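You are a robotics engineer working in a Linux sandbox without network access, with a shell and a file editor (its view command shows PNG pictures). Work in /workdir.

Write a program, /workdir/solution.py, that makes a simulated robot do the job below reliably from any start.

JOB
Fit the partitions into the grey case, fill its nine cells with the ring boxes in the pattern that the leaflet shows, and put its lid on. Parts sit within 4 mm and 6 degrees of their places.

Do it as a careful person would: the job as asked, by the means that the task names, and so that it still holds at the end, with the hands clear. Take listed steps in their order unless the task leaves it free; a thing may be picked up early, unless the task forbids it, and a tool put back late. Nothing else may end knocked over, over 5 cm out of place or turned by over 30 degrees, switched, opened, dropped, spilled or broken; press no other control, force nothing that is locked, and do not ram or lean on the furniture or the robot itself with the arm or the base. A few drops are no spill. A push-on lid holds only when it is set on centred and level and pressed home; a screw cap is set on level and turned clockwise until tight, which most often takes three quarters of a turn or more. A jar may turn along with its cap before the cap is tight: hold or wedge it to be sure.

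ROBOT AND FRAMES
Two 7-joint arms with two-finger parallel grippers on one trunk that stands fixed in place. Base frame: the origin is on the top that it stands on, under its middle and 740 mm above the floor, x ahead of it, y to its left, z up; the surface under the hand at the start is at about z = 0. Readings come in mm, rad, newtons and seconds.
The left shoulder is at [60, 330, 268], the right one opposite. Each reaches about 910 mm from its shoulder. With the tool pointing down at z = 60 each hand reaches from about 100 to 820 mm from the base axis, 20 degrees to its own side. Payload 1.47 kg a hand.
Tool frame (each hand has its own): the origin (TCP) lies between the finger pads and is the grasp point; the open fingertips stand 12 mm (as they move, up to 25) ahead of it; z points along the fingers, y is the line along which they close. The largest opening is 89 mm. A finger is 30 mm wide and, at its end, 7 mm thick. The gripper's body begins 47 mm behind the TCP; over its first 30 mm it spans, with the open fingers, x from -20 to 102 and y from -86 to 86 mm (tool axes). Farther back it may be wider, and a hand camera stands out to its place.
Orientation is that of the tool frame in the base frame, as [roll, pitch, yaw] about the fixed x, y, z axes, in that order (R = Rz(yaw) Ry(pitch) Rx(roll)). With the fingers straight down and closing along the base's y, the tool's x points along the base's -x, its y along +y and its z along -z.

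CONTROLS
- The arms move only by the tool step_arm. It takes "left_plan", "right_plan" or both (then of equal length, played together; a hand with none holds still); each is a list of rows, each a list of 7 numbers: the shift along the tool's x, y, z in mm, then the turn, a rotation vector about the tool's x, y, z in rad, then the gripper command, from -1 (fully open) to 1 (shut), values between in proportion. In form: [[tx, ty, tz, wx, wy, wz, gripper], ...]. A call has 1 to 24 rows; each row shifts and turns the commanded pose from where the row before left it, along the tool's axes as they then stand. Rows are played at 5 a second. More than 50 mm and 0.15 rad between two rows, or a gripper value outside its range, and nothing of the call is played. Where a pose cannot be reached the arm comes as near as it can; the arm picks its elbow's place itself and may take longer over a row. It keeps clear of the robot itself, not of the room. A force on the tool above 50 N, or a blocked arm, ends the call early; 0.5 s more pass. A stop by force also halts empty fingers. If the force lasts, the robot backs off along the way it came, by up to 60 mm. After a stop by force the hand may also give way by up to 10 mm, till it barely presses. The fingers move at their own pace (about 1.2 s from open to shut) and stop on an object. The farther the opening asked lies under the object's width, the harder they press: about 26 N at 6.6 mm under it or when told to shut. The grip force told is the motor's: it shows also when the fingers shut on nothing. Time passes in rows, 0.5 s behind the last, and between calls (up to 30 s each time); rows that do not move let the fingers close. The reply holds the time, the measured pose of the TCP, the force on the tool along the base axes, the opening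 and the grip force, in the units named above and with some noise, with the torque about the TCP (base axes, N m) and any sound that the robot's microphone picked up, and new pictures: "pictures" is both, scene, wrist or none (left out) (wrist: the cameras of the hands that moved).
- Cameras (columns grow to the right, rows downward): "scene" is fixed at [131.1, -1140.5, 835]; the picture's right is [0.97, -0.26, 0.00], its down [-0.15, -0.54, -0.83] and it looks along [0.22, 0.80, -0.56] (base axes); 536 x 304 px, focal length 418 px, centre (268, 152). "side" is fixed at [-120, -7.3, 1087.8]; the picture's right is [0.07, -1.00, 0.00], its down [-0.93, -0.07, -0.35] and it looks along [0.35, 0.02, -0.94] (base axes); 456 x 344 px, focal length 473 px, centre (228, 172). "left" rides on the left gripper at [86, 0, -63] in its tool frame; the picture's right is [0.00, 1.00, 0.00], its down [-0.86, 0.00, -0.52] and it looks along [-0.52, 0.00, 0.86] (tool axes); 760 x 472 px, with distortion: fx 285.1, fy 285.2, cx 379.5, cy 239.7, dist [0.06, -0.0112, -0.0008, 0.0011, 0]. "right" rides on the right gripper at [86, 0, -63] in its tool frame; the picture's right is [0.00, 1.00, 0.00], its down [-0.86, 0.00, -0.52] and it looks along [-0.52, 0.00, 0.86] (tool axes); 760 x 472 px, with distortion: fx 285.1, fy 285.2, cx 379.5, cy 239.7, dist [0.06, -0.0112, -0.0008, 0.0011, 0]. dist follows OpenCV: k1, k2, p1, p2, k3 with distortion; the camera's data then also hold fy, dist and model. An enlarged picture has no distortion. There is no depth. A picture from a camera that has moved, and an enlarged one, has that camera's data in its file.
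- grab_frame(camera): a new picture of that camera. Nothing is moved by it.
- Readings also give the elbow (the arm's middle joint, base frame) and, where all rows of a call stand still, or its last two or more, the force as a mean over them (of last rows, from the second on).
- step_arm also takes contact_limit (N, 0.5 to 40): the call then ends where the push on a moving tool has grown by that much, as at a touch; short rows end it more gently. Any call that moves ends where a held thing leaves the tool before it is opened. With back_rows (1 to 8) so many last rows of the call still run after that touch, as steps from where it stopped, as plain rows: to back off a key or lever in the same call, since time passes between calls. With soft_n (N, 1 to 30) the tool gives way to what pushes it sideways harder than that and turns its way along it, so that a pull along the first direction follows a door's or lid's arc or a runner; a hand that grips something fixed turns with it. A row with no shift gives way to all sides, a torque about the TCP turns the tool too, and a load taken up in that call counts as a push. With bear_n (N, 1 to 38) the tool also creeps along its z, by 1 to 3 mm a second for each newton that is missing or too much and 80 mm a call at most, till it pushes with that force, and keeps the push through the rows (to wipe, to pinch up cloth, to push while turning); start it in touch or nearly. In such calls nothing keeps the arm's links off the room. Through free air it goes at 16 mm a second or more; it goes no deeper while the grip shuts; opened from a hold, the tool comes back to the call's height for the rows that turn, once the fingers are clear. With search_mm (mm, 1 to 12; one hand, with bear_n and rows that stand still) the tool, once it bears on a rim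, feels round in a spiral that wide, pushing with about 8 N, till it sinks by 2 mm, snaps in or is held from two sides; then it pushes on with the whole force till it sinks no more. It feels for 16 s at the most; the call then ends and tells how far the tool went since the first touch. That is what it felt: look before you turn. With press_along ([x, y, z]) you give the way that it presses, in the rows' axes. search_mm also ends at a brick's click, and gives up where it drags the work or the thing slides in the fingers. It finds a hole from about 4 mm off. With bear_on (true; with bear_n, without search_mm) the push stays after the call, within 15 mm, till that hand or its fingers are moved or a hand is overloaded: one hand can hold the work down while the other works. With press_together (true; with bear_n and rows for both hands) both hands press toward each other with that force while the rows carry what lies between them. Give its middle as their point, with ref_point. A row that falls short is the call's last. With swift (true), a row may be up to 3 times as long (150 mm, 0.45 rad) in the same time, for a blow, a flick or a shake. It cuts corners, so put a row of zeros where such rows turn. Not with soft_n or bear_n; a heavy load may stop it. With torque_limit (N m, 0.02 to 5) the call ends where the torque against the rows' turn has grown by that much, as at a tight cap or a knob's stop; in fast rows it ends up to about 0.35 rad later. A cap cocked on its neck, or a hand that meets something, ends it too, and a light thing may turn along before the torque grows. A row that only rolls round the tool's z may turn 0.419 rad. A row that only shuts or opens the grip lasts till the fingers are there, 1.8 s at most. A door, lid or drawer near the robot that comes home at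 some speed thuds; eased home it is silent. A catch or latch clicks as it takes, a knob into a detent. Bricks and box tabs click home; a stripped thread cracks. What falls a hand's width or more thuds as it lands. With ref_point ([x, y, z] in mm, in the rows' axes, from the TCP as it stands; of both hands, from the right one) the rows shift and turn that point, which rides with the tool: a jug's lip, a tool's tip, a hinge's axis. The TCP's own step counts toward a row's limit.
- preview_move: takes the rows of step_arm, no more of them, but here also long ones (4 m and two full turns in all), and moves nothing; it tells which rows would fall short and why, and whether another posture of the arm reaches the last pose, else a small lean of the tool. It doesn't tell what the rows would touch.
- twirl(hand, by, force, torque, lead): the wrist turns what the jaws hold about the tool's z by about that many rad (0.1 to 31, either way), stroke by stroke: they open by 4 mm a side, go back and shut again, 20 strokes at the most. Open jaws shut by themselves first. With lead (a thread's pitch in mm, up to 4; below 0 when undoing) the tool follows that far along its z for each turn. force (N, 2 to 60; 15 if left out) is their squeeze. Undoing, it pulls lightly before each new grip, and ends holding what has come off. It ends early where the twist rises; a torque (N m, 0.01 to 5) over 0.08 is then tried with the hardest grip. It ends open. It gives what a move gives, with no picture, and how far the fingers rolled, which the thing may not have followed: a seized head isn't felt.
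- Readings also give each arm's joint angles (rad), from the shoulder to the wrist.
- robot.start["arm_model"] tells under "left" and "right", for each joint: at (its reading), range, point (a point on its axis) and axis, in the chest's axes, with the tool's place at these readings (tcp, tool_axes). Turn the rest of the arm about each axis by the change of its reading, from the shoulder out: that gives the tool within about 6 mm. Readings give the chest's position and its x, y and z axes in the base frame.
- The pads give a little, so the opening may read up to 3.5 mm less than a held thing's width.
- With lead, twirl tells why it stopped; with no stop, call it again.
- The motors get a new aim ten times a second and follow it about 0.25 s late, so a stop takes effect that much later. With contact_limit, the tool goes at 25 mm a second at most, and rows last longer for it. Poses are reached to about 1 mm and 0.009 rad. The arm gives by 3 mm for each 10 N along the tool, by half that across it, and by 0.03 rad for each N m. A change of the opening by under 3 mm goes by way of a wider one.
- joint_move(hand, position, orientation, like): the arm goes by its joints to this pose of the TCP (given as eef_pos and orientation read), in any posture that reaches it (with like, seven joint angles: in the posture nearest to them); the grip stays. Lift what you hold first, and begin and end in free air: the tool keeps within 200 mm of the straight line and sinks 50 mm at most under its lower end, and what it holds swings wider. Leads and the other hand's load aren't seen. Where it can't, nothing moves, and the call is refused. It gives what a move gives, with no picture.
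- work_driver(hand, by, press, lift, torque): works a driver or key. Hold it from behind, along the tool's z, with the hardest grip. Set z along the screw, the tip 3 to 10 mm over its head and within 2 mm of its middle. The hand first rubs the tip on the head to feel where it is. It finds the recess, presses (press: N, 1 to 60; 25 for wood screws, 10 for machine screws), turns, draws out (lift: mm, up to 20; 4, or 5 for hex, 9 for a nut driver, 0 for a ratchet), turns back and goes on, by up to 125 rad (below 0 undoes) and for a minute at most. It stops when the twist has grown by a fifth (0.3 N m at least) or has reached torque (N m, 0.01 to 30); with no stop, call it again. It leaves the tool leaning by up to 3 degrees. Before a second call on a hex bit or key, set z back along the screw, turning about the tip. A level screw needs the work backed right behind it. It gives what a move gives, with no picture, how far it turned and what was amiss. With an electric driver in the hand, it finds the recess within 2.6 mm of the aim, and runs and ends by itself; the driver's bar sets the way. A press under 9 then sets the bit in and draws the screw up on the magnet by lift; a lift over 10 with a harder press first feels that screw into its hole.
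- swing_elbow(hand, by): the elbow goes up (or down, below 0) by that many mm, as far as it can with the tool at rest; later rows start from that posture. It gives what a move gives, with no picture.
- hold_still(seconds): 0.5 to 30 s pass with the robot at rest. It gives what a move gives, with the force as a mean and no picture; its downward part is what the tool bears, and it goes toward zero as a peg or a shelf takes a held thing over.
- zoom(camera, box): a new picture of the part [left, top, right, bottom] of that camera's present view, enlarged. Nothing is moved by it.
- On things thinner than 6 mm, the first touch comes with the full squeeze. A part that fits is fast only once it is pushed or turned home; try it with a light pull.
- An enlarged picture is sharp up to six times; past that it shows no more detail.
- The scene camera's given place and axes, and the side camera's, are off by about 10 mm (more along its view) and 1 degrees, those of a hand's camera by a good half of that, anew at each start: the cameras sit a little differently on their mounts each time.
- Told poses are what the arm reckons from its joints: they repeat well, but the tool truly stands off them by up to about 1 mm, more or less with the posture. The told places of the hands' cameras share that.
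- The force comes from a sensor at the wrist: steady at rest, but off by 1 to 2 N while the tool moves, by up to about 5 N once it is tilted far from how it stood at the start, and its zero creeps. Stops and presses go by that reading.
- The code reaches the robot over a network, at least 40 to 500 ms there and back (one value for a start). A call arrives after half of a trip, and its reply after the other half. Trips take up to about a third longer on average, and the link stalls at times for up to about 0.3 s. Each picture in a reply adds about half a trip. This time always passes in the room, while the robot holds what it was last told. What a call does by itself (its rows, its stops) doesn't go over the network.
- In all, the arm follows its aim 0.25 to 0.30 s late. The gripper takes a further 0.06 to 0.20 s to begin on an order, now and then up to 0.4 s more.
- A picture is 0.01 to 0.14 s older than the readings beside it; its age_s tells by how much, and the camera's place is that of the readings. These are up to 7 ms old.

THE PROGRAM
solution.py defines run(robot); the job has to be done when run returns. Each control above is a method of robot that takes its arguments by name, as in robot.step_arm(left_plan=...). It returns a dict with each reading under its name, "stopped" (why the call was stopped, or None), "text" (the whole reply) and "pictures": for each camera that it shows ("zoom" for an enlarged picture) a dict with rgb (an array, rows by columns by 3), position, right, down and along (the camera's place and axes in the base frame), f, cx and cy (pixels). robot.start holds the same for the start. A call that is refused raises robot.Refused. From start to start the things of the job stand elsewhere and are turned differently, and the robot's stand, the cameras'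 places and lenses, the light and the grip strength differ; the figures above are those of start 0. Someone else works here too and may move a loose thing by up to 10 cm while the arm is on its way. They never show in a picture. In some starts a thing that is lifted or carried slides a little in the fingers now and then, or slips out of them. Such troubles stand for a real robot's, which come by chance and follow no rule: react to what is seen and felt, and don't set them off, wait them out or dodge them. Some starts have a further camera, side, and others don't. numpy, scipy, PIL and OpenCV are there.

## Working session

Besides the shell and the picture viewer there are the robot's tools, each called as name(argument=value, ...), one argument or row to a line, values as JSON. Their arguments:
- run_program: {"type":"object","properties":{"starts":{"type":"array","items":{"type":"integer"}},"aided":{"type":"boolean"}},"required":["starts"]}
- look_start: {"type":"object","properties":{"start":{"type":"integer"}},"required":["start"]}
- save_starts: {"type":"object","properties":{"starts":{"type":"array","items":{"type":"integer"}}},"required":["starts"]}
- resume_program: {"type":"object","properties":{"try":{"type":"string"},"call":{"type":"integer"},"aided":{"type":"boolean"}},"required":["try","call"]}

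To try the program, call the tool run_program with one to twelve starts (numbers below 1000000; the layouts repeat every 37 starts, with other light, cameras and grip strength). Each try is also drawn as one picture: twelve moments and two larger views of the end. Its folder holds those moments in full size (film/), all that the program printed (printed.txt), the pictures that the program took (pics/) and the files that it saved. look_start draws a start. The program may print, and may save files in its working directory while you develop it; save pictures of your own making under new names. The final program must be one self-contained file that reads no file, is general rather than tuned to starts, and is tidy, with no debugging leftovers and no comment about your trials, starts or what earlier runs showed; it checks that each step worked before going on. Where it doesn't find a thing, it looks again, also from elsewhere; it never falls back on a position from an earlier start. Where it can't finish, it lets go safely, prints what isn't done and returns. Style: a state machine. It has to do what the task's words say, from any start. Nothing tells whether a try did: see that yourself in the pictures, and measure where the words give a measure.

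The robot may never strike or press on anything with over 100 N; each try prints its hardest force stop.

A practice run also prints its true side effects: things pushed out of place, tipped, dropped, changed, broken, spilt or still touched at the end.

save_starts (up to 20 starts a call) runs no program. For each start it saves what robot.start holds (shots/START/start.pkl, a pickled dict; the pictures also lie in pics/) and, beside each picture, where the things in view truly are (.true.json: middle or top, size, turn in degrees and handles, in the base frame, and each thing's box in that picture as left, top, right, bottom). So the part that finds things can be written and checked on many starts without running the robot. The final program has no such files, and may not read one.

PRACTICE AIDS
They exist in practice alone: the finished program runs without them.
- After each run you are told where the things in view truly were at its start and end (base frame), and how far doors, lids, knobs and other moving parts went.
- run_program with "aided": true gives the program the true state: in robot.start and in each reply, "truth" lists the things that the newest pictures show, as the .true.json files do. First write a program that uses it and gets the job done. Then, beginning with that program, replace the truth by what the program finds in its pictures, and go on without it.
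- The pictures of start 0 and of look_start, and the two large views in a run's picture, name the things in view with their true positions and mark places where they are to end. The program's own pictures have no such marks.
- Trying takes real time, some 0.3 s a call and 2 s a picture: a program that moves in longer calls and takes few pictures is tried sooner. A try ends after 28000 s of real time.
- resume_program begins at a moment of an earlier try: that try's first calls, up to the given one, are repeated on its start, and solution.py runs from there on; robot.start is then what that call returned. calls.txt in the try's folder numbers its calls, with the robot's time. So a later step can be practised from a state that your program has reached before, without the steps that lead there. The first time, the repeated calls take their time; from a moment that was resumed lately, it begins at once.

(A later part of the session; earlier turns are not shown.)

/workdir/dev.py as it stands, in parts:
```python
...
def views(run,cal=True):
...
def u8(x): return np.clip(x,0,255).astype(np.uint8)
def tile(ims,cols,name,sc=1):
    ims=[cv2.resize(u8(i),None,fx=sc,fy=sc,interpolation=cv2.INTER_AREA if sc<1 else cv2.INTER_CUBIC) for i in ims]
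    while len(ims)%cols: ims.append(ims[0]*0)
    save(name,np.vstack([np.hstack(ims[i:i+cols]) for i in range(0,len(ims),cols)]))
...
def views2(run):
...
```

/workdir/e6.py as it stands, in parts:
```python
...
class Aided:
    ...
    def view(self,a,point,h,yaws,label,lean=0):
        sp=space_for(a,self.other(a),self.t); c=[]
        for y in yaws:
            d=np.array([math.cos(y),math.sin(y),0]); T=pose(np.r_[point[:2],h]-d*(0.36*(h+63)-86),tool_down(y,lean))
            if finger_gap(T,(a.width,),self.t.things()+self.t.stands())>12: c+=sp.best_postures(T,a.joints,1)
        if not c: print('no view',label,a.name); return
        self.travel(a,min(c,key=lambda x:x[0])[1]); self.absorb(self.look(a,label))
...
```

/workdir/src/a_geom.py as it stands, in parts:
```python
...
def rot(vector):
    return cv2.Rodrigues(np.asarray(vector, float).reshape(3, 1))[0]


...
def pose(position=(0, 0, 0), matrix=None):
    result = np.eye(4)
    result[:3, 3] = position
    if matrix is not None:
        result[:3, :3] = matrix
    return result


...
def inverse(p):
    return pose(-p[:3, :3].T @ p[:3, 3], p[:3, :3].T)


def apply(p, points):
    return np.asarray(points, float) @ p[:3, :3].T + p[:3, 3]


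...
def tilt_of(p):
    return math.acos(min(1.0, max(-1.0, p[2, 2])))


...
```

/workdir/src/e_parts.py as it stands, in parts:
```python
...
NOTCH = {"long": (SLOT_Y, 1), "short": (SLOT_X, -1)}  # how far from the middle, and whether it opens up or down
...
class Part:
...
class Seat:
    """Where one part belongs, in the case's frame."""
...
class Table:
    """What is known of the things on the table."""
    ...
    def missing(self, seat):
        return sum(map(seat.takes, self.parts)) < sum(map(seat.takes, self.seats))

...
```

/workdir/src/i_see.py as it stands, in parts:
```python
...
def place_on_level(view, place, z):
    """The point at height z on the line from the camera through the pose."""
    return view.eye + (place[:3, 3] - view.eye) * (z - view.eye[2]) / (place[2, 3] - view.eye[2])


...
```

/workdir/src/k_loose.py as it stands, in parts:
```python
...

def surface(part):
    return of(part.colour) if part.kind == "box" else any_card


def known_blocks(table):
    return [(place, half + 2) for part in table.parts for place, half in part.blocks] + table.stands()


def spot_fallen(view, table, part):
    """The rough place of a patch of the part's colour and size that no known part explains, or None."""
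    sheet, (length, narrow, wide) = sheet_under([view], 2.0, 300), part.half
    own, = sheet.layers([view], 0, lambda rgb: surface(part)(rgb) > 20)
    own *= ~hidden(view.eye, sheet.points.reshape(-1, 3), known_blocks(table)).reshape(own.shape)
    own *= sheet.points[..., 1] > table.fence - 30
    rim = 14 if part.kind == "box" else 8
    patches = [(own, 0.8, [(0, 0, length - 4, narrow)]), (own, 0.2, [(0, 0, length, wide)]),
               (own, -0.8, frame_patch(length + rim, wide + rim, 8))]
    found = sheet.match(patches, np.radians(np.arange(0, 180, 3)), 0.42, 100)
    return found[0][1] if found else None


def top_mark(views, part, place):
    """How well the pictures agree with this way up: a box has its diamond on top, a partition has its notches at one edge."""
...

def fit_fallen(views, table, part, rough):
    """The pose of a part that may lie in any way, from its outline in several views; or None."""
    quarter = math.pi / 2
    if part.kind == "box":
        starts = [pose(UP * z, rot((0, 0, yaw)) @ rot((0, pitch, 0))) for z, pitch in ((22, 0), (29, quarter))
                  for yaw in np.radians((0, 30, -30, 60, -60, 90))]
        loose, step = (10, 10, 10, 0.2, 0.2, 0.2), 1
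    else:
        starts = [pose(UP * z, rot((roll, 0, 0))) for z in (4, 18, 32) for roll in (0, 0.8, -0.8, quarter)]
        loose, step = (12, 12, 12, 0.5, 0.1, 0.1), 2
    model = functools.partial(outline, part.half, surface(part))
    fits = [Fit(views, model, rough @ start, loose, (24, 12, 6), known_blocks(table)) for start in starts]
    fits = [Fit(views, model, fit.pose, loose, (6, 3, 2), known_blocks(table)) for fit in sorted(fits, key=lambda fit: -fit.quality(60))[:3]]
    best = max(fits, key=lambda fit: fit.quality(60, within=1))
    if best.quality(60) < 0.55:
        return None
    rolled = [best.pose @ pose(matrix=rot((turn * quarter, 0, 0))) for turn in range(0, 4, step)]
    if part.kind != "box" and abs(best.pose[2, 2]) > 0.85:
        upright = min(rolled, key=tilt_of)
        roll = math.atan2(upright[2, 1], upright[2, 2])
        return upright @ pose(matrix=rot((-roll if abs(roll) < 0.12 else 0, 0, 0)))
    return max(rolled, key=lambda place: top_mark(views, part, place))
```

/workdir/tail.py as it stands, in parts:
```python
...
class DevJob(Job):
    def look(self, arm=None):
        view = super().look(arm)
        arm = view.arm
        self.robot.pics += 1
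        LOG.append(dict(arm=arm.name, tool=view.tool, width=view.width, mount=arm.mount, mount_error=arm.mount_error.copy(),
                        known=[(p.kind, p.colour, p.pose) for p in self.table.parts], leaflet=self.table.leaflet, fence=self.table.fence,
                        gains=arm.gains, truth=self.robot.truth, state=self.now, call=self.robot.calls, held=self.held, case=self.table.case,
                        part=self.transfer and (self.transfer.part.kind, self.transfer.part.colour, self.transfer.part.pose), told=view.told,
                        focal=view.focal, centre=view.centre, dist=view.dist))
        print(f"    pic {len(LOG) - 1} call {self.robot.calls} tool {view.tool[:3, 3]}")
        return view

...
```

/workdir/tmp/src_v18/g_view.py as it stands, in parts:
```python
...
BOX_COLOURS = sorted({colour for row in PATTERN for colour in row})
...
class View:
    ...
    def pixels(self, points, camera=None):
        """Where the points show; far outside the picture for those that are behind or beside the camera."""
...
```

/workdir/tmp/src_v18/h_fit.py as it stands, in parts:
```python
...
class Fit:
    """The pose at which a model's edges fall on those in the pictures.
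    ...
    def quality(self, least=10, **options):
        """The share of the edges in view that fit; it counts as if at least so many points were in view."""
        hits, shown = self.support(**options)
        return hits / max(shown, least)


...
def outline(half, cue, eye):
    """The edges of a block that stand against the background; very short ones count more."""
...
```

```bash
cd /workdir && sed -i 's/gains=arm.gains, truth=/seat=self.seat and (self.seat.kind, self.seat.colour), gains=arm.gains, truth=/' tail.py && cat > t_ex.py <<'E'
from dev import *
def table_of(r):
    t=Table(); t.case=r['case']; t.leaflet=r['leaflet']; t.fence=r['fence']; t.parts=[Part(k,p,c) for k,c,p in r['known']]
    return t
def episodes(run):
    L=views2(run); out=[]
    for i,r in enumerate(L):
        if r and r['state']=='search' and i+1<len(L) and L[i+1]['state']=='examine':
            j=i+1
            while j<len(L) and L[j]['state']=='examine': j+=1
            t=table_of(L[i+1]); v=r['view']()
            if 'seat' in r: cand=[r['seat']]
            else: cand=[('box',c) for c in BOX_COLOURS if t.missing(Seat('box',0,0,0,0,c))]
            for k,c in cand:
                part=Part(k,None,c); rough=spot_fallen(v,t,part)
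                if rough is None or k!='box': continue
                truth=[x for q in L[i:j] for x in q['truth'] if x['name'].startswith(str(part)) and not any(np.linalg.norm(p.pose[:3,3]-x['centre'])<9 for p in t.parts)]
                out.append(dict(run=run,i=i,L=L[i:j],table=t,part=part,rough=rough,truth=min(truth,key=lambda x:np.linalg.norm(rough[:3,3]-x['centre'])) if truth else None))
    return out
def wire(v,place,half,im,sc,col=(255,0,255)):
    for e in outline(half,None,apply(inverse(place),v.eye)):
        p=v.pixels(apply(place,e.points))*sc
        cv2.polylines(im,[np.int32(p*4)],False,col,1,cv2.LINE_AA,2)
def crop(v,centre,place,half,size=200):
    im=cv2.resize(u8(v.rgb*1.1),None,fx=2,fy=2,interpolation=cv2.INTER_CUBIC)
    if place is not None: wire(v,place,half,im,2)
    return cv2.getRectSubPix(im,(size,size),tuple(map(float,v.pixels(np.array(centre,float))*2)))
if __name__=='__main__':
    ims=[]
    for run in sys.argv[1:]:
        for e in episodes(run):
            V=[r['view']() for r in e['L']]; t0=time.time()
            p=fit_fallen(V,e['table'],e['part'],e['rough']); x=e['truth']
            err=None if p is None or x is None else p[:3,3]-x['centre']
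            ok=err is not None and np.linalg.norm(err)<4 and abs(math.degrees(tilt_of(p))-x['tilt'])<8
            print(run,e['i'],e['part'],len(V),'rough',e['rough'][:2,3],'truth',x and (x['centre'],x['tilt']),'err',err,'tilt',None if p is None else round(math.degrees(tilt_of(p))),'OK' if ok else 'BAD',f'{time.time()-t0:.1f}s')
            if not ok and len(ims)<35:
                c=x['centre'] if x and np.linalg.norm(e['rough'][:3,3]-x['centre'])<80 else e['rough'][:3,3]
                row=[crop(v,c,p,e['part'].half) for v in V]; ims+=row+[row[0]*0]*(5-len(row))
    if ims: tile(ims,5,'h.png')
E
python t_ex.py 036_start0 036_start6
```

```text
036_start0 22 blue ring box 5 rough [368.86 144.65] truth ([376.0, 137.0, 20.0], 90) err [0.56 0.27 0.1 ] tilt 90 OK 3.5s
036_start0 36 green ring box 5 rough [437.94 -12.45] truth ([425.0, -4.0, 34.0], 30) err [ 0.34 -0.99  1.79] tilt 29 OK 3.6s
036_start0 54 cream ring box 5 rough [369.23  68.16] truth ([369.0, 58.0, 41.0], 50) err [-0.32  0.82 -0.23] tilt 50 OK 3.7s
036_start0 70 cream ring box 4 rough [-79.23  92.96] truth ([350.0, 46.0, 45.0], 90) err None tilt None BAD 2.6s
036_start0 78 cream ring box 5 rough [372.85  82.35] truth ([350.0, 50.0, 45.0], 90) err None tilt None BAD 3.6s
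036_start0 85 cream ring box 5 rough [375.32  73.24] truth ([366.0, 60.0, 40.0], 50) err [ 0.06  0.42 -0.22] tilt 49 OK 3.6s
036_start0 85 red ring box 5 rough [327.32 135.24] truth ([312.0, 120.0, 34.0], 103) err [ 0.5  -0.26 -1.81] tilt 150 BAD 3.4s
036_start0 92 cream ring box 5 rough [-77.86 240.41] truth ([366.0, 60.0, 40.0], 50) err None tilt None BAD 3.5s
036_start0 92 red ring box 5 rough [ 76.14 140.41] truth ([56.0, 147.0, 27.0], 90) err [ 2.23  1.38 -2.5 ] tilt 89 OK 3.3s
036_start0 114 blue ring box 5 rough [-15.24 -12.12] truth ([312.0, -70.0, 39.0], 58) err None tilt None BAD 3.2s
036_start0 119 blue ring box 5 rough [309.35 -72.11] truth ([312.0, -70.0, 39.0], 58) err [-0.41 -0.03  0.1 ] tilt 59 OK 2.5s
036_start0 119 cream ring box 5 rough [373.35  77.89] truth ([367.0, 56.0, 31.0], 55) err [-0.53  1.08 -0.54] tilt 54 OK 2.8s
036_start0 128 cream ring box 4 rough [-79.31 420.32] truth ([368.0, 56.0, 31.0], 54) err None tilt None BAD 4.1s
036_start0 141 cream ring box 5 rough [369.73 -71.06] truth ([364.0, -86.0, 34.0], 31) err [0.43 0.59 0.5 ] tilt 32 OK 4.6s
036_start0 149 cream ring box 5 rough [378.55 -74.99] truth ([364.0, -86.0, 34.0], 31) err None tilt None BAD 4.3s
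036_start0 159 cream ring box 5 rough [ -61.85 -284.29] truth ([364.0, -86.0, 34.0], 31) err None tilt None BAD 4.5s
036_start0 166 cream ring box 4 rough [-139.85  269.09] truth ([368.0, 56.0, 31.0], 54) err None tilt None BAD 4.2s
036_start6 28 blue ring box 5 rough [ 72.33 -46.62] truth ([365.0, 209.0, 33.0], 38) err None tilt None BAD 4.3s
036_start6 54 cream ring box 5 rough [312.82 218.48] truth ([308.0, 215.0, 34.0], 90) err None tilt None BAD 3.6s
036_start6 59 cream ring box 5 rough [283.17 199.33] truth ([308.0, 215.0, 34.0], 90) err None tilt None BAD 4.8s
036_start6 66 cream ring box 5 rough [292.87 239.89] truth ([308.0, 215.0, 34.0], 90) err None tilt None BAD 5.1s
036_start6 66 yellow ring box 5 rough [360.87 149.89] truth ([358.0, 148.0, 30.0], 90) err [ 1.12 -0.87  1.56] tilt 89 OK 2.8s
036_start6 78 cream ring box 5 rough [-184.67  338.45] truth ([308.0, 215.0, 34.0], 90) err None tilt None BAD 3.9s
036_start6 86 cream ring box 5 rough [307.75 229.76] truth ([308.0, 215.0, 34.0], 90) err None tilt None BAD 3.7s
036_start6 91 cream ring box 4 rough [-86.98 562.08] truth ([308.0, 215.0, 34.0], 90) err None tilt None BAD 3.0s
036_start6 95 cream ring box 4 rough [-81.33  67.69] truth ([308.0, 215.0, 34.0], 90) err None tilt None BAD 2.5s
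036_start6 99 cream ring box 5 rough [318.66 225.61] truth ([308.0, 215.0, 34.0], 90) err None tilt None BAD 3.1s
036_start6 111 cream ring box 4 rough [311.89 209.98] truth ([308.0, 215.0, 34.0], 90) err [-2.89 -3.14  0.4 ] tilt 164 BAD 3.6s
036_start6 111 red ring box 4 rough [415.89 341.98] truth ([192.0, 243.0, 20.0], 0) err [213.41  86.38  -4.27] tilt 177 BAD 3.3s
036_start6 116 red ring box 5 rough [ 220.78 -274.18] truth ([230.0, -266.0, 27.0], 90) err [-0.45  0.15 -2.71] tilt 89 OK 2.9s
036_start6 131 cream ring box 5 rough [311.53 220.91] truth ([306.0, 208.0, 23.0], 90) err [-0.19 -0.01  0.69] tilt 87 OK 3.1s
036_start6 131 green ring box 5 rough [317.53 128.91] truth ([307.0, 128.0, 40.0], 135) err None tilt None BAD 3.4s
036_start6 137 blue ring box 5 rough [323.45  13.96] truth ([319.0, 60.0, 52.0], 66) err None tilt None BAD 3.7s
036_start6 137 cream ring box 5 rough [313.45 207.96] truth ([305.0, 208.0, 23.0], 90) err [-0.03 -2.09  1.01] tilt 88 OK 4.5s
036_start6 137 green ring box 5 rough [299.45  69.96] truth ([297.0, 110.0, 46.0], 178) err None tilt None BAD 3.0s
036_start6 157 blue ring box 5 rough [317.14  83.95] truth ([313.0, 74.0, 34.0], 90) err [-0.42 -1.51  0.61] tilt 91 OK 4.5s
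036_start6 164 blue ring box 5 rough [287.25  58.59] truth ([313.0, 74.0, 34.0], 90) err [-0.72 -2.05  1.44] tilt 90 OK 5.3s
036_start6 164 cream ring box 5 rough [275.25 198.59] truth ([305.0, 209.0, 23.0], 90) err None tilt None BAD 3.7s
036_start6 164 green ring box 5 rough [277.25 120.59] truth ([310.0, 136.0, 34.0], 151) err None tilt None BAD 3.2s
036_start6 179 green ring box 5 rough [306.64 152.67] truth ([310.0, 136.0, 34.0], 151) err [ 1.18 -1.06 -1.  ] tilt 148 OK 3.0s
036_start6 186 cream ring box 5 rough [309.67 227.16] truth ([305.0, 209.0, 23.0], 90) err [ 2.49  6.25 -8.19] tilt 93 BAD 2.6s
036_start6 186 green ring box 5 rough [437.67 -30.84] truth ([416.0, -32.0, 27.0], 90) err [ 0.56 -1.42  0.45] tilt 91 OK 2.8s
036_start6 198 cream ring box 5 rough [315.34 221.13] truth ([305.0, 209.0, 23.0], 90) err [ 1.59 -0.87  1.54] tilt 97 OK 3.3s
```

View /workdir/tmp/h.png

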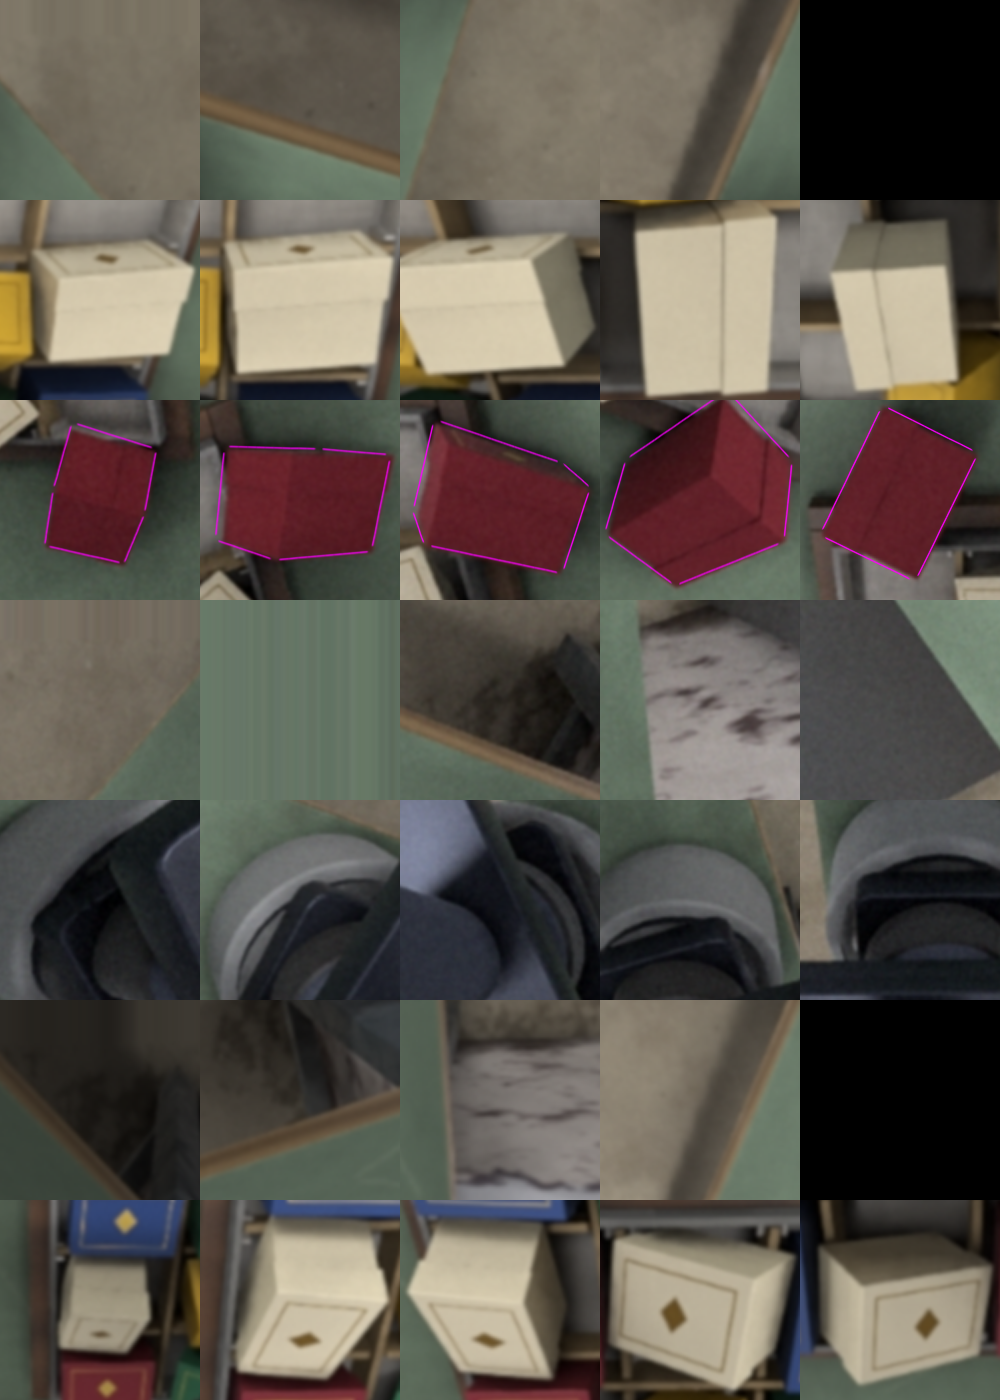

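```bash
cd /workdir && cp src/k_loose.py tmp/k_loose_old.py && python - <<'E'
s=open('src/k_loose.py').read()
a=s.index('def fit_fallen(')
s=s[:a]+'''class Silhouette:
    """Scores poses of a block by how much unexplained area of its colour, less other area, it covers in a view."""

    CORNERS = np.array(list(itertools.product((-1, 1), repeat=3)))
    FACES = np.array([(0, 1, 3, 2), (4, 6, 7, 5), (0, 4, 5, 1), (2, 3, 7, 6), (0, 2, 6, 4), (1, 5, 7, 3)])

    def __init__(self, view, table, part):
        self.view, self.half = view, part.half
        own = np.clip(surface(part)(view.rgb) / 20 - 1, -1, 1) * view.clear
        for other in table.parts:
            covered = np.zeros(own.shape, np.uint8)
            corners = view.pixels(apply(other.pose, self.CORNERS * (other.half + 2)))
            cv2.fillConvexPoly(covered, cv2.convexHull(corners.astype(np.int32)), 1)
            own[covered > 0] = 0.3 * own[covered > 0] * (str(other) != str(part))
        self.sums = np.cumsum(own, 1, np.float32)

    def scores(self, centres, turned):
        """The sum over each face that is turned to the camera is taken along the face's border."""
        corners = self.view.pixels(centres[:, None] + self.CORNERS * self.half @ turned.transpose(0, 2, 1))
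        start = corners[:, self.FACES].astype(np.float32)
        run = np.roll(start, -1, 2) - start
        count = 5 + int(self.half.max() / 10)
        border = start[..., None, :] + run[..., None, :] * ((np.arange(count, dtype=np.float32) + 0.5) / count)[:, None]
        sums = cv2.remap(self.sums, border.reshape(len(centres), -1, 2), None, cv2.INTER_LINEAR, borderMode=cv2.BORDER_REPLICATE)
        faces = (sums.reshape(border.shape[:-1]).mean(3) * run[..., 1]).sum(2)
        facing = ((start[..., 0] + run[..., 0] / 2) * run[..., 1]).sum(2) < 0
        return -(faces * facing).sum(1)


def likely_poses(views, table, part, rough):
    """Poses that suit the views, the best first: many are tried at random, and the best of them are bettered step by step."""
    silhouettes, dice = [Silhouette(view, table, part) for view in views], np.random.default_rng(0)

    def scores(centres, turned):
        centres[:, 2] = np.maximum(centres[:, 2], np.abs(turned[:, 2]) @ part.half - 1)
        return sum(silhouette.scores(centres, turned) for silhouette in silhouettes)

    count, kept = 4000, 24
    centres = np.array([place_on_level(views[0], rough, z) for z in dice.uniform(0, 70, count)]) + dice.normal(0, 10, (count, 3))
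    spread = 3.0 if part.kind == "box" else 0.08
    turned = rough[:3, :3] @ Rotation.from_euler("xyz", dice.normal(0, (3.0, spread, spread), (count, 3))).as_matrix()
    best = np.argsort(-scores(centres, turned))[:kept]
    for size in np.geomspace(8, 0.8, 18):
        steps = dice.normal(0, size, (kept, 40, 6)) * dice.random((kept, 40, 1)) * (np.arange(40) > 0)[:, None]
        levers = np.hypot(np.roll(part.half, 1), np.roll(part.half, 2))
        centres = (centres[best, None] + steps[..., :3]).reshape(-1, 3)
        turned = np.repeat(turned[best], 40, 0) @ Rotation.from_rotvec(steps[..., 3:].reshape(-1, 3) / levers).as_matrix()
        score = scores(centres, turned)
        best = score.reshape(kept, 40).argmax(1) + 40 * np.arange(kept)
    return [pose(centres[i], turned[i]) for i in best[np.argsort(-score[best])]]


def fit_fallen(views, table, part, rough):
    """The pose of a part that may lie in any way, from its outline in several views; or None."""
    model = functools.partial(outline, part.half, surface(part))
    loose = (4, 4, 4, 0.15, 0.15, 0.15) if part.kind == "box" else (6, 4, 4, 0.3, 0.05, 0.05)
    fits = [Fit(views, model, start, loose, (8, 4, 2), known_blocks(table)) for start in likely_poses(views, table, part, rough)[:5]]
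    best = max(fits, key=lambda fit: fit.quality(60, within=1))
    if best.quality(60, within=2) < 0.55:
        return None
    rolled = [best.pose @ pose(matrix=rot((turn * math.pi / 2, 0, 0))) for turn in range(0, 4, 1 if part.kind == "box" else 2)]
    if part.kind != "box" and abs(best.pose[2, 2]) > 0.85:
        upright = min(rolled, key=tilt_of)
        roll = math.atan2(upright[2, 1], upright[2, 2])
        return upright @ pose(matrix=rot((-roll if abs(roll) < 0.12 else 0, 0, 0)))
    return max(rolled, key=lambda place: top_mark(views, part, place))
'''
s=s.replace('''    own *= sheet.points[..., 1] > table.fence - 30
''','''    own *= (sheet.points[..., 1] > table.fence - 30) & (sheet.points[..., 0] > TABLE_BACK)
''')
s=s.replace('''def surface(part):''','''TABLE_BACK = -20.0


def surface(part):''')
open('src/k_loose.py','w').write(s)
s=open('t_ex.py').read()
s=s.replace("else: cand=[('box',c) for c in BOX_COLOURS if t.missing(Seat('box',0,0,0,0,c))]","else: cand=[('box',c) for c in BOX_COLOURS if t.missing(Seat('box',0,0,0,0,c))]+[(k,None) for k in NOTCH if t.missing(Seat(k,0,0,0,0))]")
s=s.replace("if rough is None or k!='box': continue","if rough is None: continue")
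s=s.replace("print(run,e['i'],e['part'],len(V)","ok or print(run,e['i'],e['part'],len(V)")
s=s.replace("            if not ok and len(ims)<35:","            N.append(ok)\n            if not ok and len(ims)<30:").replace("    ims=[]\n","    ims=[]; N=[]\n").replace("    if ims: tile","    print(sum(N),'of',len(N))\n    if ims: tile")
open('t_ex.py','w').write(s)
E
(python t_ex.py 032_start0 032_start6 032_start16 032_start20 033_start190 033_start195 033_start67 030_start198 > tmp/o1.txt; cp tmp/h.png tmp/h1.png) & python t_ex.py 036_start0 036_start6 034_start0 034_start6; wait; cat tmp/o1.txt
```

```text
036_start0 85 red ring box 5 rough [327.32 135.24] truth ([312.0, 120.0, 34.0], 103) err [ 0.51 -0.26 -1.77] tilt 150 BAD 2.4s
036_start0 119 cream ring box 5 rough [373.35  77.89] truth ([367.0, 56.0, 31.0], 55) err None tilt None BAD 2.7s
036_start6 28 blue ring box 5 rough [ 72.33 -46.62] truth ([365.0, 209.0, 33.0], 38) err None tilt None BAD 2.6s
036_start6 111 cream ring box 4 rough [311.89 209.98] truth ([308.0, 215.0, 34.0], 90) err None tilt None BAD 1.6s
036_start6 111 red ring box 4 rough [415.89 341.98] truth ([192.0, 243.0, 20.0], 0) err [213.43  86.19  -4.14] tilt 177 BAD 1.5s
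036_start6 131 cream ring box 5 rough [311.53 220.91] truth ([306.0, 208.0, 23.0], 90) err [2.61 1.27 2.69] tilt 149 BAD 2.2s
036_start6 137 cream ring box 5 rough [313.45 207.96] truth ([305.0, 208.0, 23.0], 90) err None tilt None BAD 2.2s
036_start6 186 cream ring box 5 rough [309.67 227.16] truth ([305.0, 209.0, 23.0], 90) err None tilt None BAD 2.7s
036_start6 198 cream ring box 5 rough [315.34 221.13] truth ([305.0, 209.0, 23.0], 90) err [1.49 0.44 8.84] tilt 170 BAD 2.5s
034_start0 63 cream ring box 5 rough [602.85 335.9 ] truth ([587.0, 333.0, 20.0], 90) err [ 0.8  -1.32  0.69] tilt 179 BAD 2.3s
034_start0 78 blue ring box 5 rough [247.54   7.05] truth ([247.0, -2.0, 20.0], 90) err [0.87 0.43 1.72] tilt 177 BAD 2.1s
29 of 40
22 of 22
```

```bash
cd /workdir && ls && wc -l src/*.py && cat mkdev.sh mkfinal.sh mkstage.sh
```

```text
dev.py
e1.py
e2.py
e3.py
e4.py
e5.py
e6.py
e7.py
e8.py
fake.py
lg.sh
mk.sh
mk2.sh
mk3.sh
mkdev.sh
mkexp.sh
mkfinal.sh
mkresume.py
mkstage.sh
mont.py
pics
rep.sh
rep2.sh
rep3.py
runs
shots
solution.py
src
stage.py
start0
t1.py
t_a.py
t_b.py
t_b2.py
t_box.py
t_c.py
t_cal.py
t_case.py
t_d.py
t_e.py
t_ex.py
t_f.py
t_flat.py
t_guard.py
t_h.py
t_hp.py
t_ik.py
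t_m.py
t_m2.py
t_meas.py
t_p.py
t_p12.py
t_plan.py
t_reach.py
t_route.py
t_route2.py
t_sk.py
t_track.py
t_track2.py
tail.py
tmp
tools.py
xlib.py
   115 src/a_geom.py
    94 src/b_kin.py
   182 src/c_room.py
   107 src/d_arm.py
   222 src/e_parts.py
   155 src/f_plan.py
   153 src/g_view.py
   155 src/h_fit.py
    82 src/i_see.py
    78 src/j_boxes.py
   104 src/k_flat.py
   106 src/k_loose.py
    91 src/l_survey.py
   552 src/m_job.py
  2196 total
#!/bin/bash
cd /workdir; cat src/[a-m]_*.py tail.py > solution.py; python -m pyflakes solution.py 2>/dev/null; python -c "import ast;ast.parse(open('solution.py').read())"
#!/bin/bash
cd /workdir; cat src/[a-m]_*.py > solution.py; python -c "import ast;ast.parse(open('solution.py').read())"
#!/bin/bash
# mkstage.sh KINDS STOP REACH SEED
cd /workdir; ./mkdev.sh; cat stage.py >> solution.py; echo "STAGE_KINDS, STOP_AFTER, REACH, SEED = $1, $2, $3, $4" >> solution.py
```

```bash
cd /workdir && cat src/k_loose.py
```

```text
# ---------------------------------------------------------------- finding parts that have fallen

TABLE_BACK = -20.0


def surface(part):
    return of(part.colour) if part.kind == "box" else any_card


def known_blocks(table):
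    return [(place, half + 2) for part in table.parts for place, half in part.blocks] + table.stands()


def spot_fallen(view, table, part):
    """The rough place of a patch of the part's colour and size that no known part explains, or None."""
    sheet, (length, narrow, wide) = sheet_under([view], 2.0, 300), part.half
    own, = sheet.layers([view], 0, lambda rgb: surface(part)(rgb) > 20)
    own *= ~hidden(view.eye, sheet.points.reshape(-1, 3), known_blocks(table)).reshape(own.shape)
    own *= (sheet.points[..., 1] > table.fence - 30) & (sheet.points[..., 0] > TABLE_BACK)
    rim = 14 if part.kind == "box" else 8
    patches = [(own, 0.8, [(0, 0, length - 4, narrow)]), (own, 0.2, [(0, 0, length, wide)]),
               (own, -0.8, frame_patch(length + rim, wide + rim, 8))]
    found = sheet.match(patches, np.radians(np.arange(0, 180, 3)), 0.42, 100)
    return found[0][1] if found else None


def top_mark(views, part, place):
    """How well the pictures agree with this way up: a box has its diamond on top, a partition has its notches at one edge."""
    if part.kind != "box":
        along, opens = NOTCH[part.kind]
        spots = [[(end * along, 0, edge * opens * depth) for end in (1, -1) for depth in (5, 7, 9)] for edge in (-1, 1)]
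        return sum(np.subtract(*any_card(view.sample(apply(place, spots))[0]).mean(1)) for view in views)
    angles = np.linspace(0, 2 * math.pi, 12, endpoint=False)
    spots = [np.column_stack([radius * np.cos(angles), radius * np.sin(angles), np.full(12, part.half[2])]) for radius in (2, 10.5)]
    facing = [view for view in views if apply(inverse(place), view.eye)[2] - part.half[2] > 0.2 * view.eye[2]]
    return max((np.subtract(*np.median(ink(part.colour)(view.sample(apply(place, spots))[0]), 1)) for view in facing), default=6)


class Silhouette:
    """Scores poses of a block by how much unexplained area of its colour, less other area, it covers in a view."""

    CORNERS = np.array(list(itertools.product((-1, 1), repeat=3)))
    FACES = np.array([(0, 1, 3, 2), (4, 6, 7, 5), (0, 4, 5, 1), (2, 3, 7, 6), (0, 2, 6, 4), (1, 5, 7, 3)])

    def __init__(self, view, table, part):
        self.view, self.half = view, part.half
        own = np.clip(surface(part)(view.rgb) / 20 - 1, -1, 1) * view.clear
        for other in table.parts:
            covered = np.zeros(own.shape, np.uint8)
            corners = view.pixels(apply(other.pose, self.CORNERS * (other.half + 2)))
            cv2.fillConvexPoly(covered, cv2.convexHull(corners.astype(np.int32)), 1)
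            own[covered > 0] = 0.3 * own[covered > 0] * (str(other) != str(part))
        self.sums = np.cumsum(own, 1, np.float32)

    def scores(self, centres, turned):
        """The sum over each face that is turned to the camera is taken along the face's border."""
        corners = self.view.pixels(centres[:, None] + self.CORNERS * self.half @ turned.transpose(0, 2, 1))
        start = corners[:, self.FACES].astype(np.float32)
        run = np.roll(start, -1, 2) - start
        count = 5 + int(self.half.max() / 10)
        border = start[..., None, :] + run[..., None, :] * ((np.arange(count, dtype=np.float32) + 0.5) / count)[:, None]
        sums = cv2.remap(self.sums, border.reshape(len(centres), -1, 2), None, cv2.INTER_LINEAR, borderMode=cv2.BORDER_REPLICATE)
        faces = (sums.reshape(border.shape[:-1]).mean(3) * run[..., 1]).sum(2)
        facing = ((start[..., 0] + run[..., 0] / 2) * run[..., 1]).sum(2) < 0
        return -(faces * facing).sum(1)


def likely_poses(views, table, part, rough):
    """Poses that suit the views, the best first: many are tried at random, and the best of them are bettered step by step."""
    silhouettes, dice = [Silhouette(view, table, part) for view in views], np.random.default_rng(0)

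    def scores(centres, turned):
        centres[:, 2] = np.maximum(centres[:, 2], np.abs(turned[:, 2]) @ part.half - 1)
        return sum(silhouette.scores(centres, turned) for silhouette in silhouettes)

    count, kept = 4000, 24
    centres = np.array([place_on_level(views[0], rough, z) for z in dice.uniform(0, 70, count)]) + dice.normal(0, 10, (count, 3))
    spread = 3.0 if part.kind == "box" else 0.08
    turned = rough[:3, :3] @ Rotation.from_euler("xyz", dice.normal(0, (3.0, spread, spread), (count, 3))).as_matrix()
    best = np.argsort(-scores(centres, turned))[:kept]
    for size in np.geomspace(8, 0.8, 18):
        steps = dice.normal(0, size, (kept, 40, 6)) * dice.random((kept, 40, 1)) * (np.arange(40) > 0)[:, None]
        levers = np.hypot(np.roll(part.half, 1), np.roll(part.half, 2))
        centres = (centres[best, None] + steps[..., :3]).reshape(-1, 3)
        turned = np.repeat(turned[best], 40, 0) @ Rotation.from_rotvec(steps[..., 3:].reshape(-1, 3) / levers).as_matrix()
        score = scores(centres, turned)
        best = score.reshape(kept, 40).argmax(1) + 40 * np.arange(kept)
    return [pose(centres[i], turned[i]) for i in best[np.argsort(-score[best])]]


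def fit_fallen(views, table, part, rough):
    """The pose of a part that may lie in any way, from its outline in several views; or None."""
    model = functools.partial(outline, part.half, surface(part))
    loose = (4, 4, 4, 0.15, 0.15, 0.15) if part.kind == "box" else (6, 4, 4, 0.3, 0.05, 0.05)
    fits = [Fit(views, model, start, loose, (8, 4, 2), known_blocks(table)) for start in likely_poses(views, table, part, rough)[:5]]
    best = max(fits, key=lambda fit: fit.quality(60, within=1))
    if best.quality(60, within=2) < 0.55:
        return None
    rolled = [best.pose @ pose(matrix=rot((turn * math.pi / 2, 0, 0))) for turn in range(0, 4, 1 if part.kind == "box" else 2)]
    if part.kind != "box" and abs(best.pose[2, 2]) > 0.85:
        upright = min(rolled, key=tilt_of)
        roll = math.atan2(upright[2, 1], upright[2, 2])
        return upright @ pose(matrix=rot((-roll if abs(roll) < 0.12 else 0, 0, 0)))
    return max(rolled, key=lambda place: top_mark(views, part, place))
```

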